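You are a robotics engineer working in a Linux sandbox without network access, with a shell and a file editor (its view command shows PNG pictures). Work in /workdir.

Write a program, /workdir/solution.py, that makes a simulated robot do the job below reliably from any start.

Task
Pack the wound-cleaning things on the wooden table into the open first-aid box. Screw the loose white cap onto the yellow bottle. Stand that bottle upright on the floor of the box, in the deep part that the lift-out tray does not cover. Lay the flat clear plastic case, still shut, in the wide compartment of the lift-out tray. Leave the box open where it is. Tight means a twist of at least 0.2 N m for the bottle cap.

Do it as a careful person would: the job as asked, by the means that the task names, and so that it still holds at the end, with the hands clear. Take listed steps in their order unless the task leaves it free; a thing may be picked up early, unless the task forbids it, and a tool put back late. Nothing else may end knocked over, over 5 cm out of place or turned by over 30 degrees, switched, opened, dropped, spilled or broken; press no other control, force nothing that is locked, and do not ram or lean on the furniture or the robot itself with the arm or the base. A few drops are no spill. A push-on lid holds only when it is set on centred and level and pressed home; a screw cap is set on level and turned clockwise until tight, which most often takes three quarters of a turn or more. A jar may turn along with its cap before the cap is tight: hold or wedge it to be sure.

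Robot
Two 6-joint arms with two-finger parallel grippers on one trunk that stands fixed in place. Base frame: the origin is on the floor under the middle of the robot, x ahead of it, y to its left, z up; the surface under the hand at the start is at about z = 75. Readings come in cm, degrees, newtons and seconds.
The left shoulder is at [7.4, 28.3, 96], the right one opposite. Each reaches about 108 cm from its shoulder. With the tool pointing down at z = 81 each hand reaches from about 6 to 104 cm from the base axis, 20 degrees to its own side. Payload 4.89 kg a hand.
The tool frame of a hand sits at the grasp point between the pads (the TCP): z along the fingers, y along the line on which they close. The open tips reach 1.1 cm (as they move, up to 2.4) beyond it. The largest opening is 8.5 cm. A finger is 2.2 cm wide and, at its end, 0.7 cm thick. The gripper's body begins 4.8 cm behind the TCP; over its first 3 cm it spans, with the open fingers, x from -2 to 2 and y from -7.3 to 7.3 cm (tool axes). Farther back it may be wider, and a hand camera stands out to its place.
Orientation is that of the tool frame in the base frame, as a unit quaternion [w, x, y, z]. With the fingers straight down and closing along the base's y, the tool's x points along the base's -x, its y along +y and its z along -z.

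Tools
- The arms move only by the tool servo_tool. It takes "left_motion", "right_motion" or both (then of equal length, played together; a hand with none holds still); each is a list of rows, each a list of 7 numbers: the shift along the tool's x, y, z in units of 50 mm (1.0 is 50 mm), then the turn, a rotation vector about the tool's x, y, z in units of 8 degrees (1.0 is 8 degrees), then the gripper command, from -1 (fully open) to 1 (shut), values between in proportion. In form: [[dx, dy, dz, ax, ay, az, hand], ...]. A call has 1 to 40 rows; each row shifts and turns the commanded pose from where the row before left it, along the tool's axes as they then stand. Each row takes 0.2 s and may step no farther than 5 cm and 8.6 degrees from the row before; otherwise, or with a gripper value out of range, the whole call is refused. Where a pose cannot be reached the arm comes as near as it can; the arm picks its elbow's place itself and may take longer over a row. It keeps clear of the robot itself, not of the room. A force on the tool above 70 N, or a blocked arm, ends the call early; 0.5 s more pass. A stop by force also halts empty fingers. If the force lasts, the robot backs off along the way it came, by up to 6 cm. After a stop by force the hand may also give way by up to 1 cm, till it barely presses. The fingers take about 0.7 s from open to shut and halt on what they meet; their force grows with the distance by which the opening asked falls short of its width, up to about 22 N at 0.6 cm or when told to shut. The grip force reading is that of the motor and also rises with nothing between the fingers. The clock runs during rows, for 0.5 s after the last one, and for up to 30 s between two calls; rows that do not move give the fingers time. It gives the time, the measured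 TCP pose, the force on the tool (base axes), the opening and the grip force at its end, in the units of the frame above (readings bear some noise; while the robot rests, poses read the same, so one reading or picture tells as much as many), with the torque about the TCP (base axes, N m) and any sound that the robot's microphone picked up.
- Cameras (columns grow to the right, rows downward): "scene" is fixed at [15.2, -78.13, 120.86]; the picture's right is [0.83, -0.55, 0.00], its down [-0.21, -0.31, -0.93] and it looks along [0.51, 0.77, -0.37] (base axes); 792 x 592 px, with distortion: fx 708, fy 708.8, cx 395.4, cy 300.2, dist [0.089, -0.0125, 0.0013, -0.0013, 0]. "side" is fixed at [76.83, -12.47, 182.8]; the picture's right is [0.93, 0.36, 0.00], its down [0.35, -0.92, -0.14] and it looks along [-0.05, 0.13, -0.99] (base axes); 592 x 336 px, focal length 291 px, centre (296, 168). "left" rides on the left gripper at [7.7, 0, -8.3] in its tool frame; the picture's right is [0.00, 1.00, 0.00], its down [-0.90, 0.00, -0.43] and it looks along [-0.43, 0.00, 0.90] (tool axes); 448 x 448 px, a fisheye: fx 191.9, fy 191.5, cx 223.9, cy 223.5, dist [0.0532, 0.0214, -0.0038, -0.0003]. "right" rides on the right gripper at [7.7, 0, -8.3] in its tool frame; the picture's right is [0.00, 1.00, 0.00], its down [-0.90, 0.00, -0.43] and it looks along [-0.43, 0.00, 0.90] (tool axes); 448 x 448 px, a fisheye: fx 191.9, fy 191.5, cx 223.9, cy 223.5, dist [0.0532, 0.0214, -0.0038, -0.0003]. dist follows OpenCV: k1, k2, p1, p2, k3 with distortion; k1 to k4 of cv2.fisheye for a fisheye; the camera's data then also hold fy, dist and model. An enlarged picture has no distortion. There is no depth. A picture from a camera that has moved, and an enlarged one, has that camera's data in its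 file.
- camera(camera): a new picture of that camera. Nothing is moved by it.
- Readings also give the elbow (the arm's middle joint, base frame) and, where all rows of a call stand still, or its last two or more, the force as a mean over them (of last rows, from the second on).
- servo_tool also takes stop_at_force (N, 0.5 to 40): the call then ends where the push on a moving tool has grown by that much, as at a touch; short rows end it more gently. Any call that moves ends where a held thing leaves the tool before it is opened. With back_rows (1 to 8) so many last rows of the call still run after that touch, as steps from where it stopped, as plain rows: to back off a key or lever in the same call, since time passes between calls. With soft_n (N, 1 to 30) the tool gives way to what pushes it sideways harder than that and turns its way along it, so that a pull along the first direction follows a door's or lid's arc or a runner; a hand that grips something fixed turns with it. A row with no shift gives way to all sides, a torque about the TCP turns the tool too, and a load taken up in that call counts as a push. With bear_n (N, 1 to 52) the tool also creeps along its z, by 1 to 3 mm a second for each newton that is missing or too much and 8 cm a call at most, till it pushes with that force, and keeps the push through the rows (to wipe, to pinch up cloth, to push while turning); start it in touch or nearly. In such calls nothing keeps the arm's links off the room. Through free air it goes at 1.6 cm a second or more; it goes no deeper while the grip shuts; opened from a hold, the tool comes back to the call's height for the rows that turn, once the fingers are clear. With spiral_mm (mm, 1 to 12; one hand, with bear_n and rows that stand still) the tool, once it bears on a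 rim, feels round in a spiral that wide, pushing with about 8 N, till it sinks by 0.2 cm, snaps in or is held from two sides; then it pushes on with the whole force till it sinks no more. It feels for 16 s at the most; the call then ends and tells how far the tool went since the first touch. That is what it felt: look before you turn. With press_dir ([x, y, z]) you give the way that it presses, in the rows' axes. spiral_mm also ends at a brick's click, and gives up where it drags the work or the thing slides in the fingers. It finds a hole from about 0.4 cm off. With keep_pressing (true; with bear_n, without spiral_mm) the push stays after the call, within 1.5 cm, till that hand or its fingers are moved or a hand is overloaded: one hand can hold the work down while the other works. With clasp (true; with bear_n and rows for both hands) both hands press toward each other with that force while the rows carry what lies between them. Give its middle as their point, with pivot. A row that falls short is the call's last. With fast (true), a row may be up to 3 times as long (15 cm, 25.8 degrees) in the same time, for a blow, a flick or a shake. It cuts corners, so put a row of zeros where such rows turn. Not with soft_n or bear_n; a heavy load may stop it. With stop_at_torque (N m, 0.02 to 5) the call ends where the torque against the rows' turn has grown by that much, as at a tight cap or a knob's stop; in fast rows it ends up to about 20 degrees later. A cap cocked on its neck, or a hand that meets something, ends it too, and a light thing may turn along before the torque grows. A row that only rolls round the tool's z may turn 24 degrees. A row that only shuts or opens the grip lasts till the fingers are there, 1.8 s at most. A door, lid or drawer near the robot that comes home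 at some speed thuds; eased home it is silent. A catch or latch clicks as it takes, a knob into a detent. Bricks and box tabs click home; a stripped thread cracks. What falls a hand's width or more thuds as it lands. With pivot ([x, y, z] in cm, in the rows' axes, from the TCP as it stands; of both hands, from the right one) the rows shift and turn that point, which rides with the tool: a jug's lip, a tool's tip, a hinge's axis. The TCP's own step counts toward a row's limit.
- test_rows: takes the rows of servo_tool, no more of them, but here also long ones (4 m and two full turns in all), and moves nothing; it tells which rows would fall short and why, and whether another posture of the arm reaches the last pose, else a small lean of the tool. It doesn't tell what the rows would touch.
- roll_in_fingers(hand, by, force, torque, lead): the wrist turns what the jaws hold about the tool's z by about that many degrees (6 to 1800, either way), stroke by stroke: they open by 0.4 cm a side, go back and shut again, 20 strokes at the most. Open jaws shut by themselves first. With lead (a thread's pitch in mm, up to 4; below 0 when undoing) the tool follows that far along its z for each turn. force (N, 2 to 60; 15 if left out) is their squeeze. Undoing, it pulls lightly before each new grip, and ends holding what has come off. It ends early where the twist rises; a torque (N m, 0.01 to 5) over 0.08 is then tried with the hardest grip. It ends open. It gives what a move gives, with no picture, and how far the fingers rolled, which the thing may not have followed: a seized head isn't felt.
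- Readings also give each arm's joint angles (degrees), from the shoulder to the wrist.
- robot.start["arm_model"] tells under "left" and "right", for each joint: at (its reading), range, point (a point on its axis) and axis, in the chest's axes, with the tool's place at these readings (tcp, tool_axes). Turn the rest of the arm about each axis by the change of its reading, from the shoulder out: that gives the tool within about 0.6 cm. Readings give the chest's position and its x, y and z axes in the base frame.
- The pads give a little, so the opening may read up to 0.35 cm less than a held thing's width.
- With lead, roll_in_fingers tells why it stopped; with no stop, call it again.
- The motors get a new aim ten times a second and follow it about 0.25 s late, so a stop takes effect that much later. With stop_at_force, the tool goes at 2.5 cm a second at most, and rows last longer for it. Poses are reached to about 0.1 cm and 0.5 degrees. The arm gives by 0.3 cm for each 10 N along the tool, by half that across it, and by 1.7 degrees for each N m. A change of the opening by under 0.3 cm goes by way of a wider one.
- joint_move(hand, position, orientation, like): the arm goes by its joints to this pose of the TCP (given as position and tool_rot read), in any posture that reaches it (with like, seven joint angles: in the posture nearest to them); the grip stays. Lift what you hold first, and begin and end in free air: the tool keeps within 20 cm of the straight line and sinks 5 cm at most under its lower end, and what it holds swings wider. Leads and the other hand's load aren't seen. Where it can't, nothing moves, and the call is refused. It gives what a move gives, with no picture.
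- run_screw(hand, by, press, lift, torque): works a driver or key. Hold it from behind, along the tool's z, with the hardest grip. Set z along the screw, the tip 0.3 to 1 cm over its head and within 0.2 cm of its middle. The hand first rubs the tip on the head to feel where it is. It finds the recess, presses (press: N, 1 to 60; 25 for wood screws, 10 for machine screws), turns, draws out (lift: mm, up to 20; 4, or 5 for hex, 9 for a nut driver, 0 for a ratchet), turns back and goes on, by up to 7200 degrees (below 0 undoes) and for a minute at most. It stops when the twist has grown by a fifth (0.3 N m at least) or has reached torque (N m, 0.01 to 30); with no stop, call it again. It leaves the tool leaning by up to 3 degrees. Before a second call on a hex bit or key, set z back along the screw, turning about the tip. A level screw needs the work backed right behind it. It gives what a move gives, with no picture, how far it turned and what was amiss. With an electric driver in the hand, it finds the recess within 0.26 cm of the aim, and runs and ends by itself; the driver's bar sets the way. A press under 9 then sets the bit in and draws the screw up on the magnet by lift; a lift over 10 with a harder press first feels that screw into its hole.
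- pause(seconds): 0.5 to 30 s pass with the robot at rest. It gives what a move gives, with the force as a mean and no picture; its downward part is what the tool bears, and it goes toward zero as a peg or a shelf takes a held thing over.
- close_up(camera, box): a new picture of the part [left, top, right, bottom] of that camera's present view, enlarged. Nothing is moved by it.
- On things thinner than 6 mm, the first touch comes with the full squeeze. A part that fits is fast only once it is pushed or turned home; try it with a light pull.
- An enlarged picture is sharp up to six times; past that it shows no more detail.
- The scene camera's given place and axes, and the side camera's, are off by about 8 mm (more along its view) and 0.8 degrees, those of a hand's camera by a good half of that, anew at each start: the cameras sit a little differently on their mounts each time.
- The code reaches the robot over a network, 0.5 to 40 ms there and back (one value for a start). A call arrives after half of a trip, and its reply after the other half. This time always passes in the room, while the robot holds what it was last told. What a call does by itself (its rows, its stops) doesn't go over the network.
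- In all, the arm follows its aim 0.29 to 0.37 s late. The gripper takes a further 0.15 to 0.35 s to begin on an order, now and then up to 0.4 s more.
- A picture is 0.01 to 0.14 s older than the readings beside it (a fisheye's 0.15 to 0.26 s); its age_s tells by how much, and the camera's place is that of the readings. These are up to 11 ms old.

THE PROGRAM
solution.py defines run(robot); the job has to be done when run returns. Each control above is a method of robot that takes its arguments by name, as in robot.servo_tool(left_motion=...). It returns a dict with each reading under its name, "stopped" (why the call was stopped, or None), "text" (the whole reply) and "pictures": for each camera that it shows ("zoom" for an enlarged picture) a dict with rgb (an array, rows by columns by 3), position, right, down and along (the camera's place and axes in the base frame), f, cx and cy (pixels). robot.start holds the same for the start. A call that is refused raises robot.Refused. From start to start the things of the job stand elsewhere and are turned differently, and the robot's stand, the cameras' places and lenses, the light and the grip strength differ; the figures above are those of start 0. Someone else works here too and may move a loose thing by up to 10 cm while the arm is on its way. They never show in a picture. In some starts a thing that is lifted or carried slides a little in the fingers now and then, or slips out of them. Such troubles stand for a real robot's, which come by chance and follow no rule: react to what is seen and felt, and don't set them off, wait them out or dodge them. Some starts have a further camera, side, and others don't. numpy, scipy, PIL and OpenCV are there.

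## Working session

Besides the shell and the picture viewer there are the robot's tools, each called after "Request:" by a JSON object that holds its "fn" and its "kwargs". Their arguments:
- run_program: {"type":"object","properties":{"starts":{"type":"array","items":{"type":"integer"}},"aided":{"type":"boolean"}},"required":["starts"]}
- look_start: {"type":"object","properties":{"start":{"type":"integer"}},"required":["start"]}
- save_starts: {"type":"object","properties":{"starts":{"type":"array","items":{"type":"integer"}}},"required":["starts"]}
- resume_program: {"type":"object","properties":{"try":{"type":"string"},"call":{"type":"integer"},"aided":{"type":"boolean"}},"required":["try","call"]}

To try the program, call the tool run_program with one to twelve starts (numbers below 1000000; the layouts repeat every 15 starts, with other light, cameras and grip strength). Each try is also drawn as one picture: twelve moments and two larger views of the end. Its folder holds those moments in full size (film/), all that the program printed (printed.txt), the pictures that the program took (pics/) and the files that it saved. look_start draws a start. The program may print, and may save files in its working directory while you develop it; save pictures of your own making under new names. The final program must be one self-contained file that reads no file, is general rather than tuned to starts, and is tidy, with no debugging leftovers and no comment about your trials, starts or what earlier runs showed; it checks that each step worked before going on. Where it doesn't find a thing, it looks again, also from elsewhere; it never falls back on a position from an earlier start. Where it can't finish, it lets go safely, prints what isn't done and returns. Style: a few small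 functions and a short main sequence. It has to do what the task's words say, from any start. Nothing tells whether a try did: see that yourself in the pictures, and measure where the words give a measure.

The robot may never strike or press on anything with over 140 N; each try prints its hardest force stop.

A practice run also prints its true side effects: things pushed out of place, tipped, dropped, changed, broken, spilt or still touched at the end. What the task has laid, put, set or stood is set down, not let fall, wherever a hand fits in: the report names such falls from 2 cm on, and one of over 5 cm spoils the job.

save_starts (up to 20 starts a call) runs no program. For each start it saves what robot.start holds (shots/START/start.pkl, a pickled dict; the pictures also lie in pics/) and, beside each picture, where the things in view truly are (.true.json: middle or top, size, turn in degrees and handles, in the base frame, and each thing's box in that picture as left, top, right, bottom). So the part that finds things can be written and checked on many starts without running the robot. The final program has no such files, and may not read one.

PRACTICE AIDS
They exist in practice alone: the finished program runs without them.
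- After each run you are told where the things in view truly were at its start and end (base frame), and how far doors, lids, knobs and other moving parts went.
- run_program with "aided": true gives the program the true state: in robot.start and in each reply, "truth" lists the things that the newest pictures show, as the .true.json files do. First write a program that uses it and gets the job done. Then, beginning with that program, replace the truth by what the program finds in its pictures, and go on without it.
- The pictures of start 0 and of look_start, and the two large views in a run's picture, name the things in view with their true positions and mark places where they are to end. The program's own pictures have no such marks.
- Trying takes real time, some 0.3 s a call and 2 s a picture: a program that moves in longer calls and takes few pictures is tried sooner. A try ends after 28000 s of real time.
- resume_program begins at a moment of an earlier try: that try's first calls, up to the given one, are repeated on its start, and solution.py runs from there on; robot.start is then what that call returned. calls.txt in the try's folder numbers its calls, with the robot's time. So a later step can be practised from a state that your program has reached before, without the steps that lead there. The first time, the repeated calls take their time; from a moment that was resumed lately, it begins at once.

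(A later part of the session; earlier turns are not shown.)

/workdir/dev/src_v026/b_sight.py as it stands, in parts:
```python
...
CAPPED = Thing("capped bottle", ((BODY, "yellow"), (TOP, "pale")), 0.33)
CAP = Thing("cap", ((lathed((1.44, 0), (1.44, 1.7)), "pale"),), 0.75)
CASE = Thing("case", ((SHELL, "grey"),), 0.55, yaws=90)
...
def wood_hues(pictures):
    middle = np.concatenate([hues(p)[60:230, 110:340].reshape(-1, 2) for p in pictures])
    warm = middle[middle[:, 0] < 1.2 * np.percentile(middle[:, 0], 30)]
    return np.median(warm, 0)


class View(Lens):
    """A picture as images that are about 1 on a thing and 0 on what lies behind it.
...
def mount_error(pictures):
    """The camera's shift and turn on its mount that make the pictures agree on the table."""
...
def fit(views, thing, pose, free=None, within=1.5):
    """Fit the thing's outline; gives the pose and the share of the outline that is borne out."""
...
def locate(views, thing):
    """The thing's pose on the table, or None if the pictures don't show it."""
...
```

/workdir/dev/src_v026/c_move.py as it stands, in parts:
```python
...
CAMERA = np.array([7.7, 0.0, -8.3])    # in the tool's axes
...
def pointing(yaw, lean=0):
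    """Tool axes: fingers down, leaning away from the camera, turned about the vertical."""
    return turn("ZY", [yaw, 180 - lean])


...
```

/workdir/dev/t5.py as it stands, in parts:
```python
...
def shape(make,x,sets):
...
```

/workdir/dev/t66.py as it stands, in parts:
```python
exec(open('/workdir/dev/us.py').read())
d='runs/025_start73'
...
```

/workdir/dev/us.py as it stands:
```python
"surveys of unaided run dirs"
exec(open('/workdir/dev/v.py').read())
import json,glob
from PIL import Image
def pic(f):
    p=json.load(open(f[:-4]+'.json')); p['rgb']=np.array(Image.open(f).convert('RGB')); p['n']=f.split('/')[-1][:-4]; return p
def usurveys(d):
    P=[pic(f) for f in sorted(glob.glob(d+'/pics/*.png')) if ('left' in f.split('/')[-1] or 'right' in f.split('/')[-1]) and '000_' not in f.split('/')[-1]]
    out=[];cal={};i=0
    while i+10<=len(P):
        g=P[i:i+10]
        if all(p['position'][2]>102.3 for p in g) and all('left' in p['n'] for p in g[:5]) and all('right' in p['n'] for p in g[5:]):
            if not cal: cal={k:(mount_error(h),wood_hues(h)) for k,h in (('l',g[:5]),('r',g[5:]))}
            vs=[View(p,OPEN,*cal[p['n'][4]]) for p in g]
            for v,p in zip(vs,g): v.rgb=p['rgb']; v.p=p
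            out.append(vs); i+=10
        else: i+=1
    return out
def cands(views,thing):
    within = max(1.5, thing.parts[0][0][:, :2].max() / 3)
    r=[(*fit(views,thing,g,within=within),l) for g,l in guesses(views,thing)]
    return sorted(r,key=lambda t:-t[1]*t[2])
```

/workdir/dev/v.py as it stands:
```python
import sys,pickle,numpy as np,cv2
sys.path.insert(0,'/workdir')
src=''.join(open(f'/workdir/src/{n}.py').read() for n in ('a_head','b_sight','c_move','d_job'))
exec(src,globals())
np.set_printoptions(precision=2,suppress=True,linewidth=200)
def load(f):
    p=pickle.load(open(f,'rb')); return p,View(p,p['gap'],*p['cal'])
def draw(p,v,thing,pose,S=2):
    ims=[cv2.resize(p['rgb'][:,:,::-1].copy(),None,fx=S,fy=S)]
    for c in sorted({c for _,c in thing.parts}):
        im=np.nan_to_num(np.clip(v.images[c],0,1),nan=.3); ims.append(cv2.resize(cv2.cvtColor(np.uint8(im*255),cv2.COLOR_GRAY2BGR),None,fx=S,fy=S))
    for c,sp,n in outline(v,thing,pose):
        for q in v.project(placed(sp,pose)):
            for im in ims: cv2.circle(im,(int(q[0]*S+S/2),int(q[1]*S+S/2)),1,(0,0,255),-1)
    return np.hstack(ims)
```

```bash
cd /workdir; cat > dev/t68.py <<'EOF'
import glob,cv2,numpy as np
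ims=[]
for s in range(77,89):
    f=sorted(glob.glob(f'runs/026_start{s}/pics/*_left.png'))[-1]
    im=cv2.resize(cv2.imread(f)[90:330,110:350],(320,320)); cv2.putText(im,str(s),(4,20),0,.7,(0,0,255),2); ims.append(im)
cv2.imwrite('/tmp/a.png',np.vstack([np.hstack(ims[i:i+4]) for i in (0,4,8)]))
EOF
python3 dev/t68.py
cat > dev/t69.py <<'EOF'
exec(open('/workdir/dev/us.py').read())
for s in (77,79,83,82,85):
    S=usurveys(f'runs/026_start{s}')
    print(s)
    for vs in S:
        f=lambda t:(lambda p:'-' if p is None else f'({p[0]:.1f},{p[1]:.1f},{p[3]:.0f})')(locate(vs,t))
        print('  ',vs[0].p['n'],'cap',f(CAP),'capped',f(replace(CAPPED,doubt=.5)),'case',f(CASE))
EOF
timeout 500 python3 dev/t69.py
```

```text
77
   007_left cap (62.1,23.0,0) capped (66.6,31.3,0) case (57.9,-15.6,-83)
   141_left cap - capped (42.4,1.8,0) case (57.9,-15.6,-83)
   225_left cap - capped - case (57.9,-15.6,-83)
   273_left cap - capped - case (48.0,-16.1,-82)
79
   007_left cap (56.9,23.0,0) capped (50.7,28.7,0) case (76.4,-29.0,-26)
   141_left cap - capped (42.2,2.0,0) case (76.4,-29.0,-26)
   227_left cap - capped - case (76.4,-29.0,-26)
   302_left cap - capped - case (71.1,9.0,1)
83
   007_left cap (61.9,23.1,0) capped (54.4,19.4,0) case (64.1,-35.2,-40)
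   133_left cap (61.9,23.2,0) capped (41.8,2.1,0) case (64.2,-35.3,-40)
   231_left cap - capped (41.9,2.2,0) case (64.1,-35.2,-40)
   314_left cap - capped - case (64.1,-35.2,-40)
   388_left cap - capped - case (66.4,16.3,2)
82
   007_left cap (57.0,23.1,0) capped - case (57.5,-41.6,57)
   143_left cap - capped (42.3,2.0,0) case (57.5,-41.6,57)
   228_left cap - capped - case (57.5,-41.6,57)
   283_left cap - capped - case (45.9,-28.4,45)
85
   007_left cap (62.0,23.0,0) capped (70.7,16.3,0) case (55.1,-25.1,-74)
   141_left cap - capped (42.3,2.0,0) case (55.1,-25.1,-74)
   220_left cap - capped (69.0,12.5,0) case (55.1,-25.1,-74)
   278_left cap - capped (67.8,12.2,0) case (55.1,-25.2,-74)
   335_left cap - capped (67.6,12.9,0) case (55.1,-25.2,-73)
   416_left cap - capped - case (55.1,-25.1,-74)
```

View /tmp/a.png

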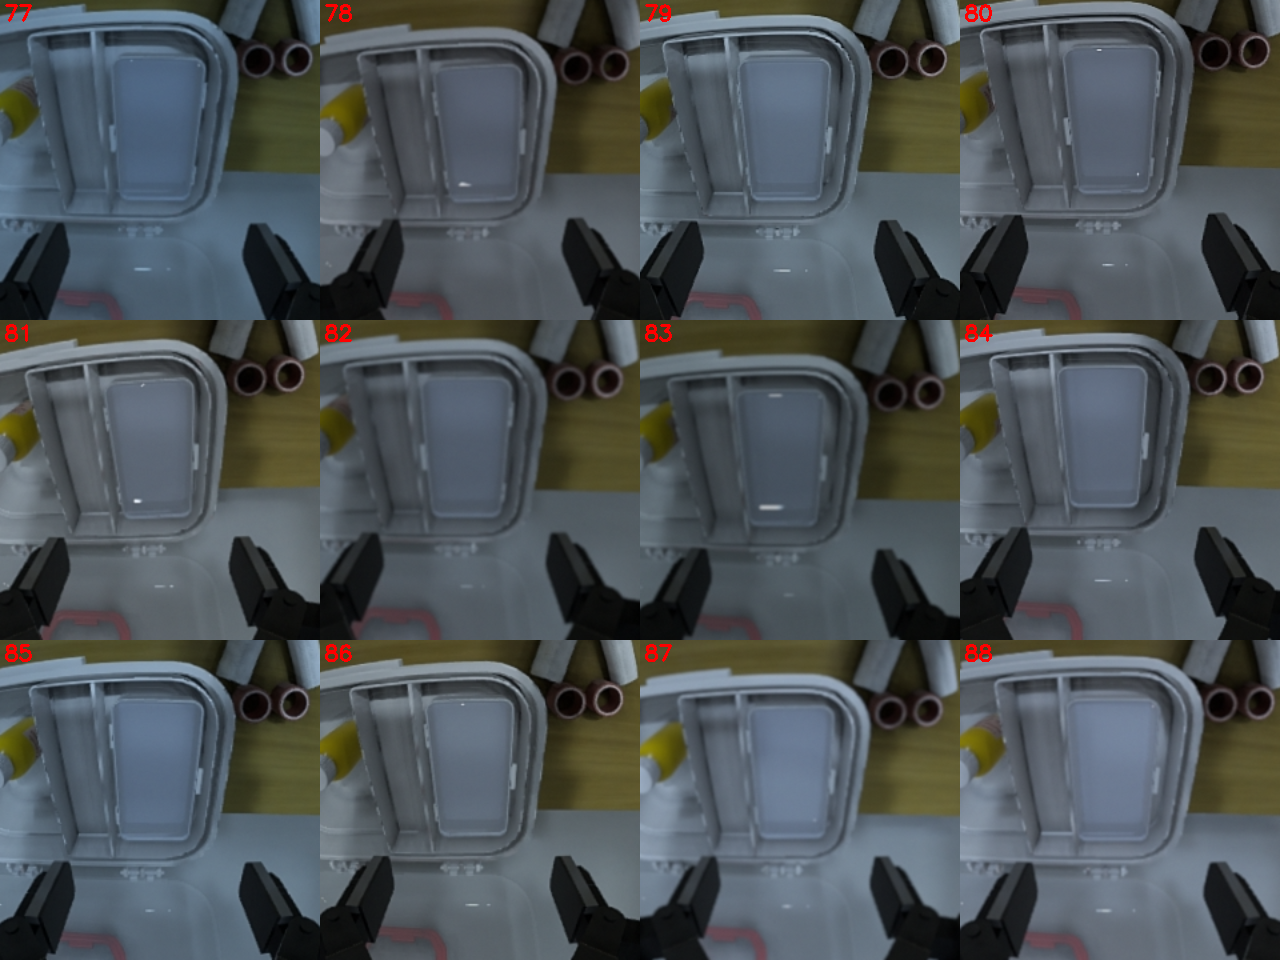

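```bash
cd /workdir; cat > dev/t70.py <<'EOF'
exec(open('/workdir/dev/us.py').read())
import sys
ax=pointing(-10,22)
for d in sorted(glob.glob('runs/026_start*'))+['runs/025_start73']:
    L=[pic(f) for f in sorted(glob.glob(d+'/pics/*_left.png'))[1:]]
    cal=(mount_error(L[:5]),wood_hues(L[:5])); T={int(l.split()[0]):float(l.split()[1]) for l in open(d+'/calls.txt') if l[0].isdigit()}
    out=[]
    for p in L:
        al=ax@np.array([-.43,0,.9]); tcp=np.array(p['position'])-ax@CAMERA
        if np.dot(p['along'],al)>0.995 and abs(tcp[2]-85.23)<0.6:
            aim=np.r_[(tcp+1.6*ax[:,2])[:2],75,0,0,0]; q,s=fit([View(p,5.5,*cal)],CAPPED,aim,None,.75)
            out.append(f"{p['n'][:3]}: off {(q-aim)[:2]} z{tcp[2]:.2f} s{s:.2f}")
    print(d[5:],' | '.join(out))
EOF
timeout 500 python3 dev/t70.py; sed -n '180,200p' runs/026_start85/calls.txt | tr '\n' ';'
```

```text
026_start77 209: off [-0.11  0.1 ] z85.16 s0.75
026_start78 211: off [ 0.15 -0.04] z85.07 s0.63
026_start79 210: off [-0.01  0.04] z85.14 s0.75
026_start80 325: off [-0.03  0.05] z85.10 s0.72
026_start81 209: off [-0.01  0.01] z85.12 s0.63
026_start82 211: off [0.05 0.09] z85.15 s0.59
026_start83 298: off [0.   0.05] z85.10 s0.73
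026_start84 209: off [ 0.23 -0.01] z85.02 s0.75
026_start85 209: off [ 0.03 -0.05] z85.27 s0.72 | 267: off [0.09 0.08] z85.14 s0.70 | 325: off [ 0.04 -0.06] z85.09 s0.78 | 400: off [-0.08 -0.09] z85.08 s0.75
026_start86 209: off [-0.05 -0.1 ] z85.21 s0.70
026_start87 212: off [-0.1   0.12] z84.89 s0.59
026_start88 209: off [-0.37  0.08] z85.23 s0.55
025_start73 209: off [-0.47  0.05] z85.18 s0.45 | 264: off [-0.42  0.21] z85.07 s0.46 | 319: off [-0.53  0.19] z85.09 s0.51 | 373: off [-0.55  0.16] z85.19 s0.44 | 426: off [-0.39  0.09] z85.07 s0.49 | 482: off [-0.01 -0.05] z85.07 s0.60 | 538: off [-0.03 -0.03] z85.15 s0.62
180 343.8 s servo_tool;181 344.8 s servo_tool;182 346.4 s servo_tool;183 349.8 s servo_tool;184 351.0 s servo_tool;185 352.8 s servo_tool;186 356.2 s servo_tool;187 357.4 s pause;188 357.4 s camera;189 360.6 s servo_tool;190 361.8 s pause;191 361.9 s camera;192 365.1 s servo_tool;193 366.3 s pause;194 366.3 s camera;195 369.5 s servo_tool;196 370.7 s pause;197 370.7 s camera;198 373.3 s servo_tool;199 374.5 s pause;200 374.5 s camera;
```

```bash
cd /workdir; cmp solution.py dev/solution_v026.py && echo same; python3 -c "print([s%15 for s in (100004,100005,100006,2317,40513,777,31415,5009,600011,8888,123456,9123)])"
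```

```text
same
[14, 0, 1, 7, 13, 12, 5, 14, 11, 8, 6, 3]
```

Request:
{"fn": "run_program", "kwargs": {"starts": [100004,100005,100006,2317,40513,777,31415,5009,600011,8888,123456,9123]}}

```text
start 100004: the program ran to its end; ended at 694 s after 371 calls; force stops 0; side effects: none; picture: runs/027_start100004/film.png
truly, at the start (base frame, cm): antiseptic bottle middle [60.0, 28.7, 79.7], turned -178.0 degrees; first-aid box well top [95.6, 3.3, 75.3], turned -89.0 degrees; clear plastic case middle [79.5, -46.1, 76.1], turned 76.0 degrees; wide tray well top [95.3, 16.4, 81.8], turned -89.0 degrees; long wrapped bandage middle [66.6, -6.6, 76.2]; paper scrap middle [72.8, -18.3, 75.4]; bottle cap middle [67.0, 17.9, 75.9], turned -90.0 degrees; torn foil wrapper middle [76.2, -11.9, 75.3]; torn paper sleeve middle [79.1, -8.6, 75.4]; iodine swab sachet middle [72.0, -28.1, 75.8]; alcohol swab sachet middle [72.5, -27.5, 75.2]; short wrapped bandage middle [82.1, -20.5, 76.3]; long gauze roll middle [81.9, 29.0, 76.3]; alcohol swab sachet middle [69.6, -32.3, 75.2]; bottle cap middle [95.4, -17.9, 85.7], turned -140.0 degrees; short gauze roll middle [85.2, 24.2, 76.4]
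truly, at the end (base frame, cm): antiseptic bottle middle [94.5, 3.3, 80.0], turned 159.0 degrees; first-aid box well top [95.6, 3.3, 75.3], turned -89.0 degrees; clear plastic case middle [95.3, 16.0, 82.9], turned 1.0 degrees; wide tray well top [95.3, 16.3, 81.7], turned -89.0 degrees; alcohol swab sachet middle [69.6, -32.3, 75.2]; iodine swab sachet middle [72.0, -28.1, 75.8]; alcohol swab sachet middle [72.5, -27.5, 75.2]; paper scrap middle [72.8, -18.3, 75.4]; long gauze roll middle [81.9, 29.0, 76.3]; short wrapped bandage middle [82.1, -20.5, 76.3]
truly, parts that move: clear case lid turns from 0 (shut) to 95 (open) degrees: -0 at the start, -0 to -0 on the way, -0 at the end; first-aid box lid turns from 0 (shut) to 90 (open) degrees: 96.8 at the start, 96.8 to 96.8 on the way, 96.8 at the end; red latch turns from 0 (shut) to 70 (open) degrees: 70.1 at the start, 70.1 to 70.1 on the way, 70.1 at the end; red carry handle turns from 0 (shut) to 90 (open) degrees: 0.4 at the start, 0.4 to 0.5 on the way, 0.5 at the end; carton flap turns from 0 (shut) to 88 (open) degrees: -0 at the start, -0 to -0 on the way, -0 at the end
The cap is tight at 0.38 N m.
Beginning the step again: the thing has slipped from the fingers.
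Beginning the step again: the case is not seen where it should be.
The job is done.

start 100005: the program ran to its end; ended at 502 s after 272 calls; force stops 0; side effects: none; picture: runs/027_start100005/film.png
truly, at the start (base frame, cm): antiseptic bottle middle [54.8, 4.3, 79.7], turned -70.0 degrees; first-aid box well top [90.6, 8.3, 75.3], turned -89.0 degrees; clear plastic case middle [64.7, -42.4, 76.1], turned -71.0 degrees; wide tray well top [90.3, 21.4, 81.8], turned -89.0 degrees; bottle cap middle [62.0, 22.9, 75.9], turned -90.0 degrees; long gauze roll middle [76.9, 34.0, 76.3]; short gauze roll middle [80.2, 29.2, 76.4]; plaster tape roll middle [84.7, 35.0, 76.2], turned 132.0 degrees; plaster tape roll middle [85.4, 30.8, 76.2], turned 132.0 degrees; long wrapped bandage middle [61.6, -1.6, 76.2]; paper scrap middle [67.8, -13.3, 75.4]; lift-out tray middle [90.4, 19.4, 83.1], turned -89.0 degrees; iodine swab sachet middle [67.0, -23.1, 75.8]; alcohol swab sachet middle [67.5, -22.5, 75.2]; alcohol swab sachet middle [64.6, -27.3, 75.2]; torn foil wrapper middle [71.2, -6.9, 75.3]
truly, at the end (base frame, cm): antiseptic bottle middle [88.8, 8.3, 80.0], turned -70.0 degrees; first-aid box well top [90.5, 8.3, 75.3], turned -89.0 degrees; clear plastic case middle [90.2, 21.5, 82.9], turned 1.0 degrees; wide tray well top [90.3, 21.4, 81.7], turned -89.0 degrees; alcohol swab sachet middle [64.6, -27.3, 75.2]; iodine swab sachet middle [67.0, -23.1, 75.8]; alcohol swab sachet middle [67.5, -22.5, 75.2]; long gauze roll middle [76.9, 34.0, 76.3]; paper scrap middle [67.8, -13.3, 75.4]; short gauze roll middle [80.2, 29.2, 76.4]; short wrapped bandage middle [77.1, -15.5, 76.3]; plaster tape roll middle [84.7, 35.0,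 76.2], turned 132.0 degrees; plaster tape roll middle [85.4, 30.8, 76.2], turned 132.0 degrees
truly, parts that move: clear case lid turns from 0 (shut) to 95 (open) degrees: -0 at the start, -0 to -0 on the way, -0 at the end; red latch turns from 0 (shut) to 70 (open) degrees: 70.1 at the start, 70 to 70.1 on the way, 70 at the end; first-aid box lid turns from 0 (shut) to 90 (open) degrees: 96.8 at the start, 96.8 to 97.1 on the way, 97.1 at the end; red carry handle turns from 0 (shut) to 90 (open) degrees: 0.4 at the start, 0.4 to 0.5 on the way, 0.5 at the end
The cap is tight at 0.35 N m.
The job is done.

start 100006: the program ran to its end; ended at 572 s after 319 calls; force stops 0; side effects: none; picture: runs/027_start100006/film.png
truly, at the start (base frame, cm): antiseptic bottle middle [55.7, 20.2, 79.7], turned -43.0 degrees; first-aid box well top [90.6, 8.3, 75.3], turned -89.0 degrees; clear plastic case middle [88.5, -27.7, 76.1], turned -87.0 degrees; wide tray well top [90.3, 21.4, 81.8], turned -89.0 degrees; paper scrap middle [67.8, -13.3, 75.4]; iodine swab sachet middle [67.0, -23.1, 75.8]; long wrapped bandage middle [61.6, -1.6, 76.2]; alcohol swab sachet middle [67.5, -22.5, 75.2]; torn foil wrapper middle [71.2, -6.9, 75.3]; bottle cap middle [62.0, 22.9, 75.9], turned -90.0 degrees; alcohol swab sachet middle [64.6, -27.3, 75.2]; short wrapped bandage middle [77.1, -15.5, 76.3]; torn paper sleeve middle [74.1, -3.6, 75.4]; bottle cap middle [90.4, -12.9, 85.7], turned -140.0 degrees; long gauze roll middle [76.9, 34.0, 76.3]; alcohol bottle middle [90.4, -12.9, 80.6], turned -140.0 degrees
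truly, at the end (base frame, cm): antiseptic bottle middle [89.4, 7.9, 80.0], turned -43.0 degrees; first-aid box well top [90.6, 8.3, 75.3], turned -89.0 degrees; clear plastic case middle [90.4, 20.7, 83.3], turned 2.0 degrees; wide tray well top [90.3, 21.3, 81.7], turned -89.0 degrees; alcohol swab sachet middle [64.6, -27.3, 75.2]; iodine swab sachet middle [67.0, -23.1, 75.8]; alcohol swab sachet middle [67.5, -22.5, 75.2]; long gauze roll middle [76.9, 34.0, 76.3]; paper scrap middle [67.8, -13.3, 75.4]; short gauze roll middle [80.2, 29.2, 76.4]; short wrapped bandage middle [77.1, -15.5, 76.3]; plaster tape roll middle [84.7, 35.0, 76.2], turned 132.0 degrees; plaster tape roll middle [85.4, 30.8, 76.2], turned 132.0 degrees
truly, parts that move: clear case lid turns from 0 (shut) to 95 (open) degrees: -0 at the start, -0 to -0 on the way, 0 at the end; red latch turns from 0 (shut) to 70 (open) degrees: 70.1 at the start, 70.1 to 70.1 on the way, 70.1 at the end; first-aid box lid turns from 0 (shut) to 90 (open) degrees: 96.8 at the start, 96.8 to 96.8 on the way, 96.8 at the end; red carry handle turns from 0 (shut) to 90 (open) degrees: 0.4 at the start, 0.4 to 0.5 on the way, 0.5 at the end; carton flap turns from 0 (shut) to 88 (open) degrees: -0 at the start, -0 to -0 on the way, -0 at the end
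The cap is tight at 0.33 N m.
Beginning the step again: the case is not seen where it should be.
The job is done.

start 2317: the program ran to its end; ended at 496 s after 273 calls; force stops 0; side effects: none; picture: runs/027_start2317/film.png
truly, at the start (base frame, cm): antiseptic bottle middle [52.8, 11.5, 79.7], turned -113.0 degrees; first-aid box well top [85.6, 8.3, 75.3], turned -89.0 degrees; clear plastic case middle [57.6, -41.6, 76.1], turned 57.0 degrees; wide tray well top [85.3, 21.4, 81.8], turned -89.0 degrees; long gauze roll middle [71.9, 34.0, 76.3]; paper scrap middle [62.8, -13.3, 75.4]; long wrapped bandage middle [56.6, -1.6, 76.2]; bottle cap middle [57.0, 22.9, 75.9], turned -90.0 degrees; iodine swab sachet middle [62.0, -23.1, 75.8]; short gauze roll middle [75.2, 29.2, 76.4]; alcohol swab sachet middle [62.5, -22.5, 75.2]; torn foil wrapper middle [66.2, -6.9, 75.3]; plaster tape roll middle [79.7, 35.0, 76.2], turned 132.0 degrees; alcohol swab sachet middle [59.6, -27.3, 75.2]; short wrapped bandage middle [72.1, -15.5, 76.3]; plaster tape roll middle [80.4, 30.8, 76.2], turned 132.0 degrees
truly, at the end (base frame, cm): antiseptic bottle middle [84.2, 8.3, 80.0], turned -115.0 degrees; first-aid box well top [85.6, 8.3, 75.3], turned -89.0 degrees; clear plastic case middle [85.2, 21.0, 82.9], turned 0.0 degrees; wide tray well top [85.3, 21.3, 81.7], turned -89.0 degrees; alcohol swab sachet middle [59.6, -27.3, 75.2]; iodine swab sachet middle [62.0, -23.1, 75.8]; alcohol swab sachet middle [62.5, -22.5, 75.2]; long gauze roll middle [71.9, 34.0, 76.3]; short gauze roll middle [75.2, 29.2, 76.4]; plaster tape roll middle [79.7, 35.0, 76.2], turned 132.0 degrees; paper scrap middle [62.8, -13.3, 75.4]; short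 wrapped bandage middle [72.1, -15.5, 76.3]; plaster tape roll middle [80.4, 30.8, 76.2], turned 132.0 degrees; cough syrup carton middle [87.1, -42.0, 77.1], turned -90.0 degrees; clear case lid middle [85.2, 21.1, 84.5], turned to -0.0 degrees (shut 0.0, open 95.0); bottle cap middle [85.4, -12.9, 85.7], turned -140.0 degrees
truly, parts that move: clear case lid turns from 0 (shut) to 95 (open) degrees: -0 at the start, -0 to -0 on the way, -0 at the end; red latch turns from 0 (shut) to 70 (open) degrees: 70.1 at the start, 70.1 to 70.1 on the way, 70.1 at the end; first-aid box lid turns from 0 (shut) to 90 (open) degrees: 96.8 at the start, 96.8 to 96.8 on the way, 96.8 at the end; red carry handle turns from 0 (shut) to 90 (open) degrees: 0.4 at the start, 0.4 to 0.5 on the way, 0.5 at the end
The cap is tight at 0.34 N m.
The job is done.

start 40513: the program ran to its end; ended at 696 s after 377 calls; force stops 0; side effects: clear plastic case was let fall 2 cm into its place; picture: runs/027_start40513/film.png
truly, at the start (base frame, cm): antiseptic bottle middle [72.2, -1.7, 79.7], turned -111.0 degrees; first-aid box well top [90.6, 3.3, 75.3], turned -89.0 degrees; clear plastic case middle [73.4, -42.5, 76.1], turned -157.0 degrees; wide tray well top [90.3, 16.4, 81.8], turned -89.0 degrees; long wrapped bandage middle [61.6, -6.6, 76.2]; paper scrap middle [67.8, -18.3, 75.4]; iodine swab sachet middle [67.0, -28.1, 75.8]; alcohol swab sachet middle [67.5, -27.5, 75.2]; alcohol swab sachet middle [64.6, -32.3, 75.2]; bottle cap middle [62.0, 17.9, 75.9], turned -90.0 degrees; torn foil wrapper middle [71.2, -11.9, 75.3]; short wrapped bandage middle [77.1, -20.5, 76.3]; torn paper sleeve middle [74.1, -8.6, 75.4]; clear case lid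 middle [73.4, -42.6, 77.8], turned to -0.0 degrees (shut 0.0, open 95.0); long gauze roll middle [76.9, 29.0, 76.3]; bottle cap middle [90.4, -17.9, 85.7], turned -140.0 degrees
truly, at the end (base frame, cm): antiseptic bottle middle [88.9, 3.1, 80.0], turned -109.0 degrees; first-aid box well top [90.6, 3.3, 75.3], turned -89.0 degrees; clear plastic case middle [90.7, 16.5, 82.9], turned 179.0 degrees; wide tray well top [90.3, 16.3, 81.7], turned -89.0 degrees; alcohol swab sachet middle [64.6, -32.3, 75.2]; iodine swab sachet middle [67.0, -28.1, 75.8]; alcohol swab sachet middle [67.5, -27.5, 75.2]; paper scrap middle [67.8, -18.3, 75.4]; long gauze roll middle [76.9, 29.0, 76.3]; short wrapped bandage middle [77.1, -20.5, 76.3]; torn foil wrapper middle [71.2, -11.9, 75.3]; short gauze roll middle [80.2, 24.2, 76.4]; long wrapped bandage middle [61.6, -6.6, 76.2]; plaster tape roll middle [84.7, 30.0, 76.2], turned 132.0 degrees
truly, parts that move: clear case lid turns from 0 (shut) to 95 (open) degrees: -0 at the start, -0 to -0 on the way, -0 at the end; red latch turns from 0 (shut) to 70 (open) degrees: 70.1 at the start, 70.1 to 70.1 on the way, 70.1 at the end; first-aid box lid turns from 0 (shut) to 90 (open) degrees: 96.8 at the start, 96.8 to 96.8 on the way, 96.8 at the end; red carry handle turns from 0 (shut) to 90 (open) degrees: 0.4 at the start, 0.4 to 0.5 on the way, 0.5 at the end; carton flap turns from 0 (shut) to 88 (open) degrees: -0 at the start, -0 to -0 on the way, -0 at the end
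The cap is tight at 0.34 N m.
Beginning the step again: the thing has slipped from the fingers.
Beginning the step again: the thing has slipped from the fingers.
The job is done.

start 777: the program ran to its end; ended at 571 s after 316 calls; force stops 0; side effects: none; picture: runs/027_start777/film.png
truly, at the start (base frame, cm): antiseptic bottle middle [63.2, 2.4, 79.7], turned 1.0 degrees; first-aid box well top [95.6, 3.3, 75.3], turned -89.0 degrees; clear plastic case middle [69.0, -46.3, 76.1], turned -163.0 degrees; wide tray well top [95.3, 16.4, 81.8], turned -89.0 degrees; bottle cap middle [67.0, 17.9, 75.9], turned -90.0 degrees; iodine swab sachet middle [72.0, -28.1, 75.8]; alcohol swab sachet middle [69.6, -32.3, 75.2]; alcohol swab sachet middle [72.5, -27.5, 75.2]; paper scrap middle [72.8, -18.3, 75.4]; clear case lid middle [69.0, -46.4, 77.8], turned to -0.0 degrees (shut 0.0, open 95.0); long wrapped bandage middle [66.6, -6.6, 76.2]; torn foil wrapper middle [76.2, -11.9, 75.3]; short wrapped bandage middle [82.1, -20.5, 76.3]
truly, at the end (base frame, cm): antiseptic bottle middle [94.8, 3.3, 80.0], turned 0.0 degrees; first-aid box well top [95.6, 3.3, 75.3], turned -89.0 degrees; clear plastic case middle [95.2, 16.3, 82.9], turned -179.0 degrees; wide tray well top [95.3, 16.3, 81.7], turned -89.0 degrees; alcohol swab sachet middle [69.6, -32.3, 75.2]; iodine swab sachet middle [72.0, -28.1, 75.8]; alcohol swab sachet middle [72.5, -27.5, 75.2]; paper scrap middle [72.8, -18.3, 75.4]; long gauze roll middle [81.9, 29.0, 76.3]; short wrapped bandage middle [82.1, -20.5, 76.3]; long wrapped bandage middle [66.6, -6.6, 76.2]
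truly, parts that move: clear case lid turns from 0 (shut) to 95 (open) degrees: -0 at the start, -0 to -0 on the way, -0 at the end; first-aid box lid turns from 0 (shut) to 90 (open) degrees: 96.8 at the start, 96.8 to 96.8 on the way, 96.8 at the end; red latch turns from 0 (shut) to 70 (open) degrees: 70.1 at the start, 70.1 to 70.1 on the way, 70.1 at the end; red carry handle turns from 0 (shut) to 90 (open) degrees: 0.4 at the start, 0.4 to 0.5 on the way, 0.5 at the end
The cap is tight at 0.33 N m.
Beginning the step again: the case is not seen where it should be.
The job is done.

start 31415: the program ran to its end; ended at 667 s after 379 calls; force stops 0; side effects: none; picture: runs/027_start31415/film.png
truly, at the start (base frame, cm): antiseptic bottle middle [68.5, 5.4, 79.7], turned -172.0 degrees; first-aid box well top [90.6, 8.3, 75.3], turned -89.0 degrees; clear plastic case middle [81.5, -28.3, 76.1], turned 29.0 degrees; wide tray well top [90.3, 21.4, 81.8], turned -89.0 degrees; iodine swab sachet middle [67.0, -23.1, 75.8]; alcohol swab sachet middle [64.6, -27.3, 75.2]; alcohol swab sachet middle [67.5, -22.5, 75.2]; bottle cap middle [62.0, 22.9, 75.9], turned -90.0 degrees; paper scrap middle [67.8, -13.3, 75.4]; clear case lid middle [81.5, -28.3, 77.8], turned to -0.0 degrees (shut 0.0, open 95.0); short wrapped bandage middle [77.1, -15.5, 76.3]; torn foil wrapper middle [71.2, -6.9, 75.3]; long gauze roll middle [76.9, 34.0, 76.3]; bottle cap middle [90.4, -12.9, 85.7], turned -140.0 degrees; short gauze roll middle [80.2, 29.2, 76.4]; long wrapped bandage middle [61.6, -1.6, 76.2]
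truly, at the end (base frame, cm): antiseptic bottle middle [89.1, 8.3, 80.0], turned 159.0 degrees; first-aid box well top [90.6, 8.3, 75.3], turned -89.0 degrees; clear plastic case middle [90.1, 21.0, 82.9], turned 0.0 degrees; wide tray well top [90.3, 21.3, 81.7], turned -89.0 degrees; alcohol swab sachet middle [64.6, -27.3, 75.2]; iodine swab sachet middle [67.0, -23.1, 75.8]; alcohol swab sachet middle [67.5, -22.5, 75.2]; long gauze roll middle [76.9, 34.0, 76.3]; paper scrap middle [67.8, -13.3, 75.4]; short gauze roll middle [80.2, 29.2, 76.4]; short wrapped bandage middle [77.1, -15.5, 76.3]; plaster tape roll middle [84.7, 35.0, 76.2], turned 132.0 degrees; plaster tape roll middle [85.4, 30.8, 76.2], turned 132.0 degrees
truly, parts that move: clear case lid turns from 0 (shut) to 95 (open) degrees: -0 at the start, -0 to -0 on the way, -0 at the end; red latch turns from 0 (shut) to 70 (open) degrees: 70.1 at the start, 70.1 to 70.1 on the way, 70.1 at the end; first-aid box lid turns from 0 (shut) to 90 (open) degrees: 96.8 at the start, 96.8 to 96.8 on the way, 96.8 at the end; red carry handle turns from 0 (shut) to 90 (open) degrees: 0.4 at the start, 0.4 to 0.5 on the way, 0.5 at the end
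The cap is tight at 0.38 N m.
Beginning the step again: the thing has slipped from the fingers.
Beginning the step again: the thing has slipped from the fingers.
The job is done.

start 5009: the program ran to its end; ended at 579 s after 317 calls; force stops 0; side effects: none; picture: runs/027_start5009/film.png
truly, at the start (base frame, cm): antiseptic bottle middle [60.0, 28.7, 79.7], turned -178.0 degrees; first-aid box well top [95.6, 3.3, 75.3], turned -89.0 degrees; clear plastic case middle [79.5, -46.1, 76.1], turned 76.0 degrees; wide tray well top [95.3, 16.4, 81.8], turned -89.0 degrees; long wrapped bandage middle [66.6, -6.6, 76.2]; paper scrap middle [72.8, -18.3, 75.4]; torn foil wrapper middle [76.2, -11.9, 75.3]; iodine swab sachet middle [72.0, -28.1, 75.8]; alcohol swab sachet middle [72.5, -27.5, 75.2]; torn paper sleeve middle [79.1, -8.6, 75.4]; alcohol swab sachet middle [69.6, -32.3, 75.2]; short wrapped bandage middle [82.1, -20.5, 76.3]; bottle cap middle [67.0, 17.9, 75.9], turned -90.0 degrees; long gauze roll middle [81.9, 29.0, 76.3]
truly, at the end (base frame, cm): antiseptic bottle middle [94.3, 3.2, 80.0], turned -179.0 degrees; first-aid box well top [95.6, 3.3, 75.3], turned -89.0 degrees; clear plastic case middle [95.7, 16.0, 82.9], turned 1.0 degrees; wide tray well top [95.3, 16.3, 81.7], turned -89.0 degrees; alcohol swab sachet middle [69.6, -32.3, 75.2]; iodine swab sachet middle [72.0, -28.1, 75.8]; alcohol swab sachet middle [72.5, -27.5, 75.2]; paper scrap middle [72.8, -18.3, 75.4]; long gauze roll middle [81.9, 29.0, 76.3]; short wrapped bandage middle [82.1, -20.5, 76.3]
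truly, parts that move: clear case lid turns from 0 (shut) to 95 (open) degrees: -0 at the start, -0 to -0 on the way, -0 at the end; first-aid box lid turns from 0 (shut) to 90 (open) degrees: 96.8 at the start, 96.8 to 96.8 on the way, 96.8 at the end; red latch turns from 0 (shut) to 70 (open) degrees: 70.1 at the start, 70.1 to 70.1 on the way, 70.1 at the end; red carry handle turns from 0 (shut) to 90 (open) degrees: 0.4 at the start, 0.4 to 0.5 on the way, 0.5 at the end; carton flap turns from 0 (shut) to 88 (open) degrees: -0 at the start, -0 to -0 on the way, -0 at the end
The cap is tight at 0.37 N m.
Beginning the step again: the case is not seen where it should be.
The job is done.

start 600011: the program ran to its end; ended at 1386 s after 767 calls; force stops 0; side effects: none; picture: runs/027_start600011/film.png
truly, at the start (base frame, cm): antiseptic bottle middle [72.4, 7.4, 79.7], turned 54.0 degrees; first-aid box well top [90.6, 8.3, 75.3], turned -89.0 degrees; clear plastic case middle [70.7, -49.2, 76.1], turned -174.0 degrees; wide tray well top [90.3, 21.4, 81.8], turned -89.0 degrees; iodine swab sachet middle [67.0, -23.1, 75.8]; alcohol swab sachet middle [64.6, -27.3, 75.2]; long gauze roll middle [76.9, 34.0, 76.3]; alcohol swab sachet middle [67.5, -22.5, 75.2]; paper scrap middle [67.8, -13.3, 75.4]; bottle cap middle [62.0, 22.9, 75.9], turned -90.0 degrees; short gauze roll middle [80.2, 29.2, 76.4]; long wrapped bandage middle [61.6, -1.6, 76.2]; plaster tape roll middle [84.7, 35.0, 76.2], turned 132.0 degrees; torn foil wrapper middle [71.2, -6.9, 75.3]; short wrapped bandage middle [77.1, -15.5, 76.3]; plaster tape roll middle [85.4, 30.8, 76.2], turned 132.0 degrees
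truly, at the end (base frame, cm): antiseptic bottle middle [89.4, 8.0, 80.0], turned 52.0 degrees; first-aid box well top [90.6, 8.3, 75.3], turned -89.0 degrees; clear plastic case middle [74.6, 12.4, 78.1], turned 152.0 degrees; wide tray well top [90.3, 21.3, 81.8], turned -89.0 degrees; alcohol swab sachet middle [64.6, -27.3, 75.2]; iodine swab sachet middle [67.0, -23.1, 75.8]; alcohol swab sachet middle [67.5, -22.5, 75.2]; long gauze roll middle [76.9, 34.0, 76.3]; paper scrap middle [67.8, -13.3, 75.4]; short gauze roll middle [80.2, 29.2, 76.4]; short wrapped bandage middle [77.1, -15.5, 76.3]; plaster tape roll middle [84.7, 35.0, 76.2], turned 132.0 degrees; clear case lid middle [75.4, 13.8, 78.5], turned to 0.0 degrees (shut 0.0, open 95.0); plaster tape roll middle [85.4, 30.8, 76.2], turned 132.0 degrees
truly, parts that move: clear case lid turns from 0 (shut) to 95 (open) degrees: -0 at the start, -0 to -0 on the way, 0 at the end; red latch turns from 0 (shut) to 70 (open) degrees: 70.1 at the start, 70.1 to 70.1 on the way, 70.1 at the end; first-aid box lid turns from 0 (shut) to 90 (open) degrees: 96.8 at the start, 96.8 to 96.8 on the way, 96.8 at the end; red carry handle turns from 0 (shut) to 90 (open) degrees: 0.4 at the start, 0.4 to 0.5 on the way, 0.5 at the end
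The cap is tight at 0.35 N m.
Beginning the step again: the capped bottle was set down on the way.
Beginning the step again: the thing has slipped from the fingers.
Beginning the step again: the case is not found.
Beginning the step again: the case is not found.
Beginning the step again: the case is not found.
Beginning the step again: the case is not found.
Beginning the step again: the case is not found.
Beginning the step again: the case is not found.
Beginning the step again: the case is not found.
Beginning the step again: the case is not found.
Beginning the step again: the case is not found.
Beginning the step again: the case is not found.
Beginning the step again: the case is not found.
Beginning the step again: the case is not found.
Beginning the step again: the case is not found.
Beginning the step again: the case is not found.
Stopped (too many tries). Not done: laying the case in the tray.

start 8888: the program ran to its end; ended at 513 s after 280 calls; force stops 0; side effects: none; picture: runs/027_start8888/film.png
truly, at the start (base frame, cm): antiseptic bottle middle [54.5, 19.3, 79.7], turned 174.0 degrees; first-aid box well top [90.6, 8.3, 75.3], turned -89.0 degrees; clear plastic case middle [64.2, -35.2, 76.1], turned 139.0 degrees; wide tray well top [90.3, 21.4, 81.8], turned -89.0 degrees; bottle cap middle [62.0, 22.9, 75.9], turned -90.0 degrees; long wrapped bandage middle [61.6, -1.6, 76.2]; paper scrap middle [67.8, -13.3, 75.4]; iodine swab sachet middle [67.0, -23.1, 75.8]; alcohol swab sachet middle [67.5, -22.5, 75.2]; torn foil wrapper middle [71.2, -6.9, 75.3]; alcohol swab sachet middle [64.6, -27.3, 75.2]; long gauze roll middle [76.9, 34.0, 76.3]; clear case lid middle [64.2, -35.2, 77.8], turned to -0.0 degrees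 (shut 0.0, open 95.0); short wrapped bandage middle [77.1, -15.5, 76.3]; torn paper sleeve middle [74.1, -3.6, 75.4]; short gauze roll middle [80.2, 29.2, 76.4]
truly, at the end (base frame, cm): antiseptic bottle middle [88.6, 8.1, 80.0], turned 174.0 degrees; first-aid box well top [90.6, 8.3, 75.3], turned -89.0 degrees; clear plastic case middle [90.3, 21.6, 82.9], turned -179.0 degrees; wide tray well top [90.3, 21.3, 81.7], turned -89.0 degrees; alcohol swab sachet middle [64.6, -27.3, 75.2]; iodine swab sachet middle [67.0, -23.1, 75.8]; alcohol swab sachet middle [67.5, -22.5, 75.2]; long gauze roll middle [76.9, 34.0, 76.3]; paper scrap middle [67.8, -13.3, 75.4]; short gauze roll middle [80.2, 29.2, 76.4]; short wrapped bandage middle [77.1, -15.5, 76.3]; plaster tape roll middle [84.7, 35.0, 76.2], turned 132.0 degrees; plaster tape roll middle [85.4, 30.8, 76.2], turned 132.0 degrees
truly, parts that move: clear case lid turns from 0 (shut) to 95 (open) degrees: -0 at the start, -0 to -0 on the way, -0 at the end; red latch turns from 0 (shut) to 70 (open) degrees: 70.1 at the start, 70 to 70.1 on the way, 70 at the end; first-aid box lid turns from 0 (shut) to 90 (open) degrees: 96.8 at the start, 96.8 to 96.8 on the way, 96.8 at the end; red carry handle turns from 0 (shut) to 90 (open) degrees: 0.4 at the start, 0.4 to 0.5 on the way, 0.5 at the end
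The cap is tight at 0.34 N m.
The job is done.

start 123456: the program ran to its end; ended at 770 s after 431 calls; force stops 0; side effects: none; picture: runs/027_start123456/film.png
truly, at the start (base frame, cm): antiseptic bottle middle [80.7, 21.1, 79.7], turned -77.0 degrees; first-aid box well top [95.6, 8.3, 75.3], turned -89.0 degrees; clear plastic case middle [61.0, -41.6, 76.1], turned 102.0 degrees; wide tray well top [95.3, 21.4, 81.8], turned -89.0 degrees; long gauze roll middle [81.9, 34.0, 76.3]; iodine swab sachet middle [72.0, -23.1, 75.8]; bottle cap middle [67.0, 22.9, 75.9], turned -90.0 degrees; short gauze roll middle [85.2, 29.2, 76.4]; alcohol swab sachet middle [69.6, -27.3, 75.2]; alcohol swab sachet middle [72.5, -22.5, 75.2]; plaster tape roll middle [89.7, 35.0, 76.2], turned 132.0 degrees; paper scrap middle [72.8, -13.3, 75.4]; plaster tape roll middle [90.4, 30.8, 76.2], turned 132.0 degrees; clear case lid middle [60.9, -41.6, 77.8], turned to -0.0 degrees (shut 0.0, open 95.0); short wrapped bandage middle [82.1, -15.5, 76.3]; long wrapped bandage middle [66.6, -1.6, 76.2]
truly, at the end (base frame, cm): antiseptic bottle middle [93.3, 8.6, 80.0], turned -104.0 degrees; first-aid box well top [95.6, 8.3, 75.3], turned -89.0 degrees; clear plastic case middle [95.0, 21.2, 82.9], turned 179.0 degrees; wide tray well top [95.3, 21.3, 81.7], turned -89.0 degrees; alcohol swab sachet middle [69.6, -27.3, 75.2]; iodine swab sachet middle [72.0, -23.1, 75.8]; alcohol swab sachet middle [72.5, -22.5, 75.2]; long gauze roll middle [81.9, 34.0, 76.3]; paper scrap middle [72.8, -13.3, 75.4]
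truly, parts that move: clear case lid turns from 0 (shut) to 95 (open) degrees: -0 at the start, -0 to -0 on the way, -0 at the end; first-aid box lid turns from 0 (shut) to 90 (open) degrees: 96.8 at the start, 96.8 to 96.8 on the way, 96.8 at the end; red carry handle turns from 0 (shut) to 90 (open) degrees: 0.4 at the start, 0.4 to 0.5 on the way, 0.5 at the end; red latch turns from 0 (shut) to 70 (open) degrees: 70.1 at the start, 70.1 to 70.1 on the way, 70.1 at the end
Beginning the step again: the bottle was set down on the way.
The cap is tight at 0.35 N m.
Beginning the step again: the thing has slipped from the fingers.
Beginning the step again: the thing has slipped from the fingers.
The job is done.

start 9123: the program ran to its end; ended at 607 s after 343 calls; force stops 0; side effects: none; picture: runs/027_start9123/film.png
truly, at the start (base frame, cm): antiseptic bottle middle [56.4, 28.1, 79.7], turned 130.0 degrees; first-aid box well top [90.6, 3.3, 75.3], turned -89.0 degrees; clear plastic case middle [54.4, -27.0, 76.1], turned 129.0 degrees; wide tray well top [90.3, 16.4, 81.8], turned -89.0 degrees; long wrapped bandage middle [61.6, -6.6, 76.2]; paper scrap middle [67.8, -18.3, 75.4]; torn foil wrapper middle [71.2, -11.9, 75.3]; clear case lid middle [54.3, -27.0, 77.8], turned to -0.0 degrees (shut 0.0, open 95.0); torn paper sleeve middle [74.1, -8.6, 75.4]; iodine swab sachet middle [67.0, -28.1, 75.8]; short wrapped bandage middle [77.1, -20.5, 76.3]; alcohol swab sachet middle [67.5, -27.5, 75.2]; bottle cap middle [90.4, -17.9, 85.7], turned -140.0 degrees; alcohol swab sachet middle [64.6, -32.3, 75.2]; paper scrap middle [83.6, -4.6, 75.3]; alcohol bottle middle [90.4, -17.9, 80.6], turned -140.0 degrees
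truly, at the end (base frame, cm): antiseptic bottle middle [89.3, 3.0, 80.0], turned 129.0 degrees; first-aid box well top [90.6, 3.3, 75.3], turned -89.0 degrees; clear plastic case middle [90.3, 16.1, 82.9], turned -179.0 degrees; wide tray well top [90.3, 16.3, 81.7], turned -89.0 degrees; alcohol swab sachet middle [64.6, -32.3, 75.2]; iodine swab sachet middle [67.0, -28.1, 75.8]; alcohol swab sachet middle [67.5, -27.5, 75.2]; paper scrap middle [67.8, -18.3, 75.4]; long gauze roll middle [76.9, 29.0, 76.3]; short wrapped bandage middle [77.1, -20.5, 76.3]; torn foil wrapper middle [71.2, -11.9, 75.3]; short gauze roll middle [80.2, 24.2, 76.4]; long wrapped bandage middle [61.6, -6.6, 76.2]; plaster tape roll middle [84.7, 30.0, 76.2], turned 132.0 degrees
truly, parts that move: clear case lid turns from 0 (shut) to 95 (open) degrees: -0 at the start, -0 to -0 on the way, -0 at the end; red latch turns from 0 (shut) to 70 (open) degrees: 70.1 at the start, 70.1 to 70.1 on the way, 70.1 at the end; first-aid box lid turns from 0 (shut) to 90 (open) degrees: 96.8 at the start, 96.8 to 96.8 on the way, 96.8 at the end; red carry handle turns from 0 (shut) to 90 (open) degrees: 0.4 at the start, 0.4 to 0.5 on the way, 0.5 at the end
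The cap is tight at 0.35 N m.
Beginning the step again: the case is not seen where it should be.
The job is done.
```

```bash
cd /workdir; cat > dev/t71.py <<'EOF'
import glob,cv2,numpy as np
def L(s,k): 
    f=sorted(glob.glob(f'runs/027_start{s}/pics/*_left.png'))[k]; im=cv2.resize(cv2.imread(f)[100:320,120:340],(400,400),interpolation=cv2.INTER_CUBIC); cv2.putText(im,f'{s} {f[-12:-9]}',(4,20),0,.6,(0,0,255),2); return im
def F(s,box):
    f=sorted(glob.glob(f'runs/027_start{s}/film/*.png'))[-1]; im=cv2.imread(f); h,w=im.shape[:2]; return cv2.resize(im[int(box[1]*h):int(box[3]*h),int(box[0]*w):int(box[2]*w)],(400,400),interpolation=cv2.INTER_CUBIC)
fs=sorted(glob.glob('runs/027_start600011/pics/*_left.png'))
cv2.imwrite('/tmp/a.png',np.vstack([np.hstack([L(100006,-2),L(100006,-1),L(40513,-2)]),np.hstack([L(600011,-4),L(600011,-1),F(600011,(0,0,1,1))])]))
EOF
python3 dev/t71.py
```

```text
(no output)
```

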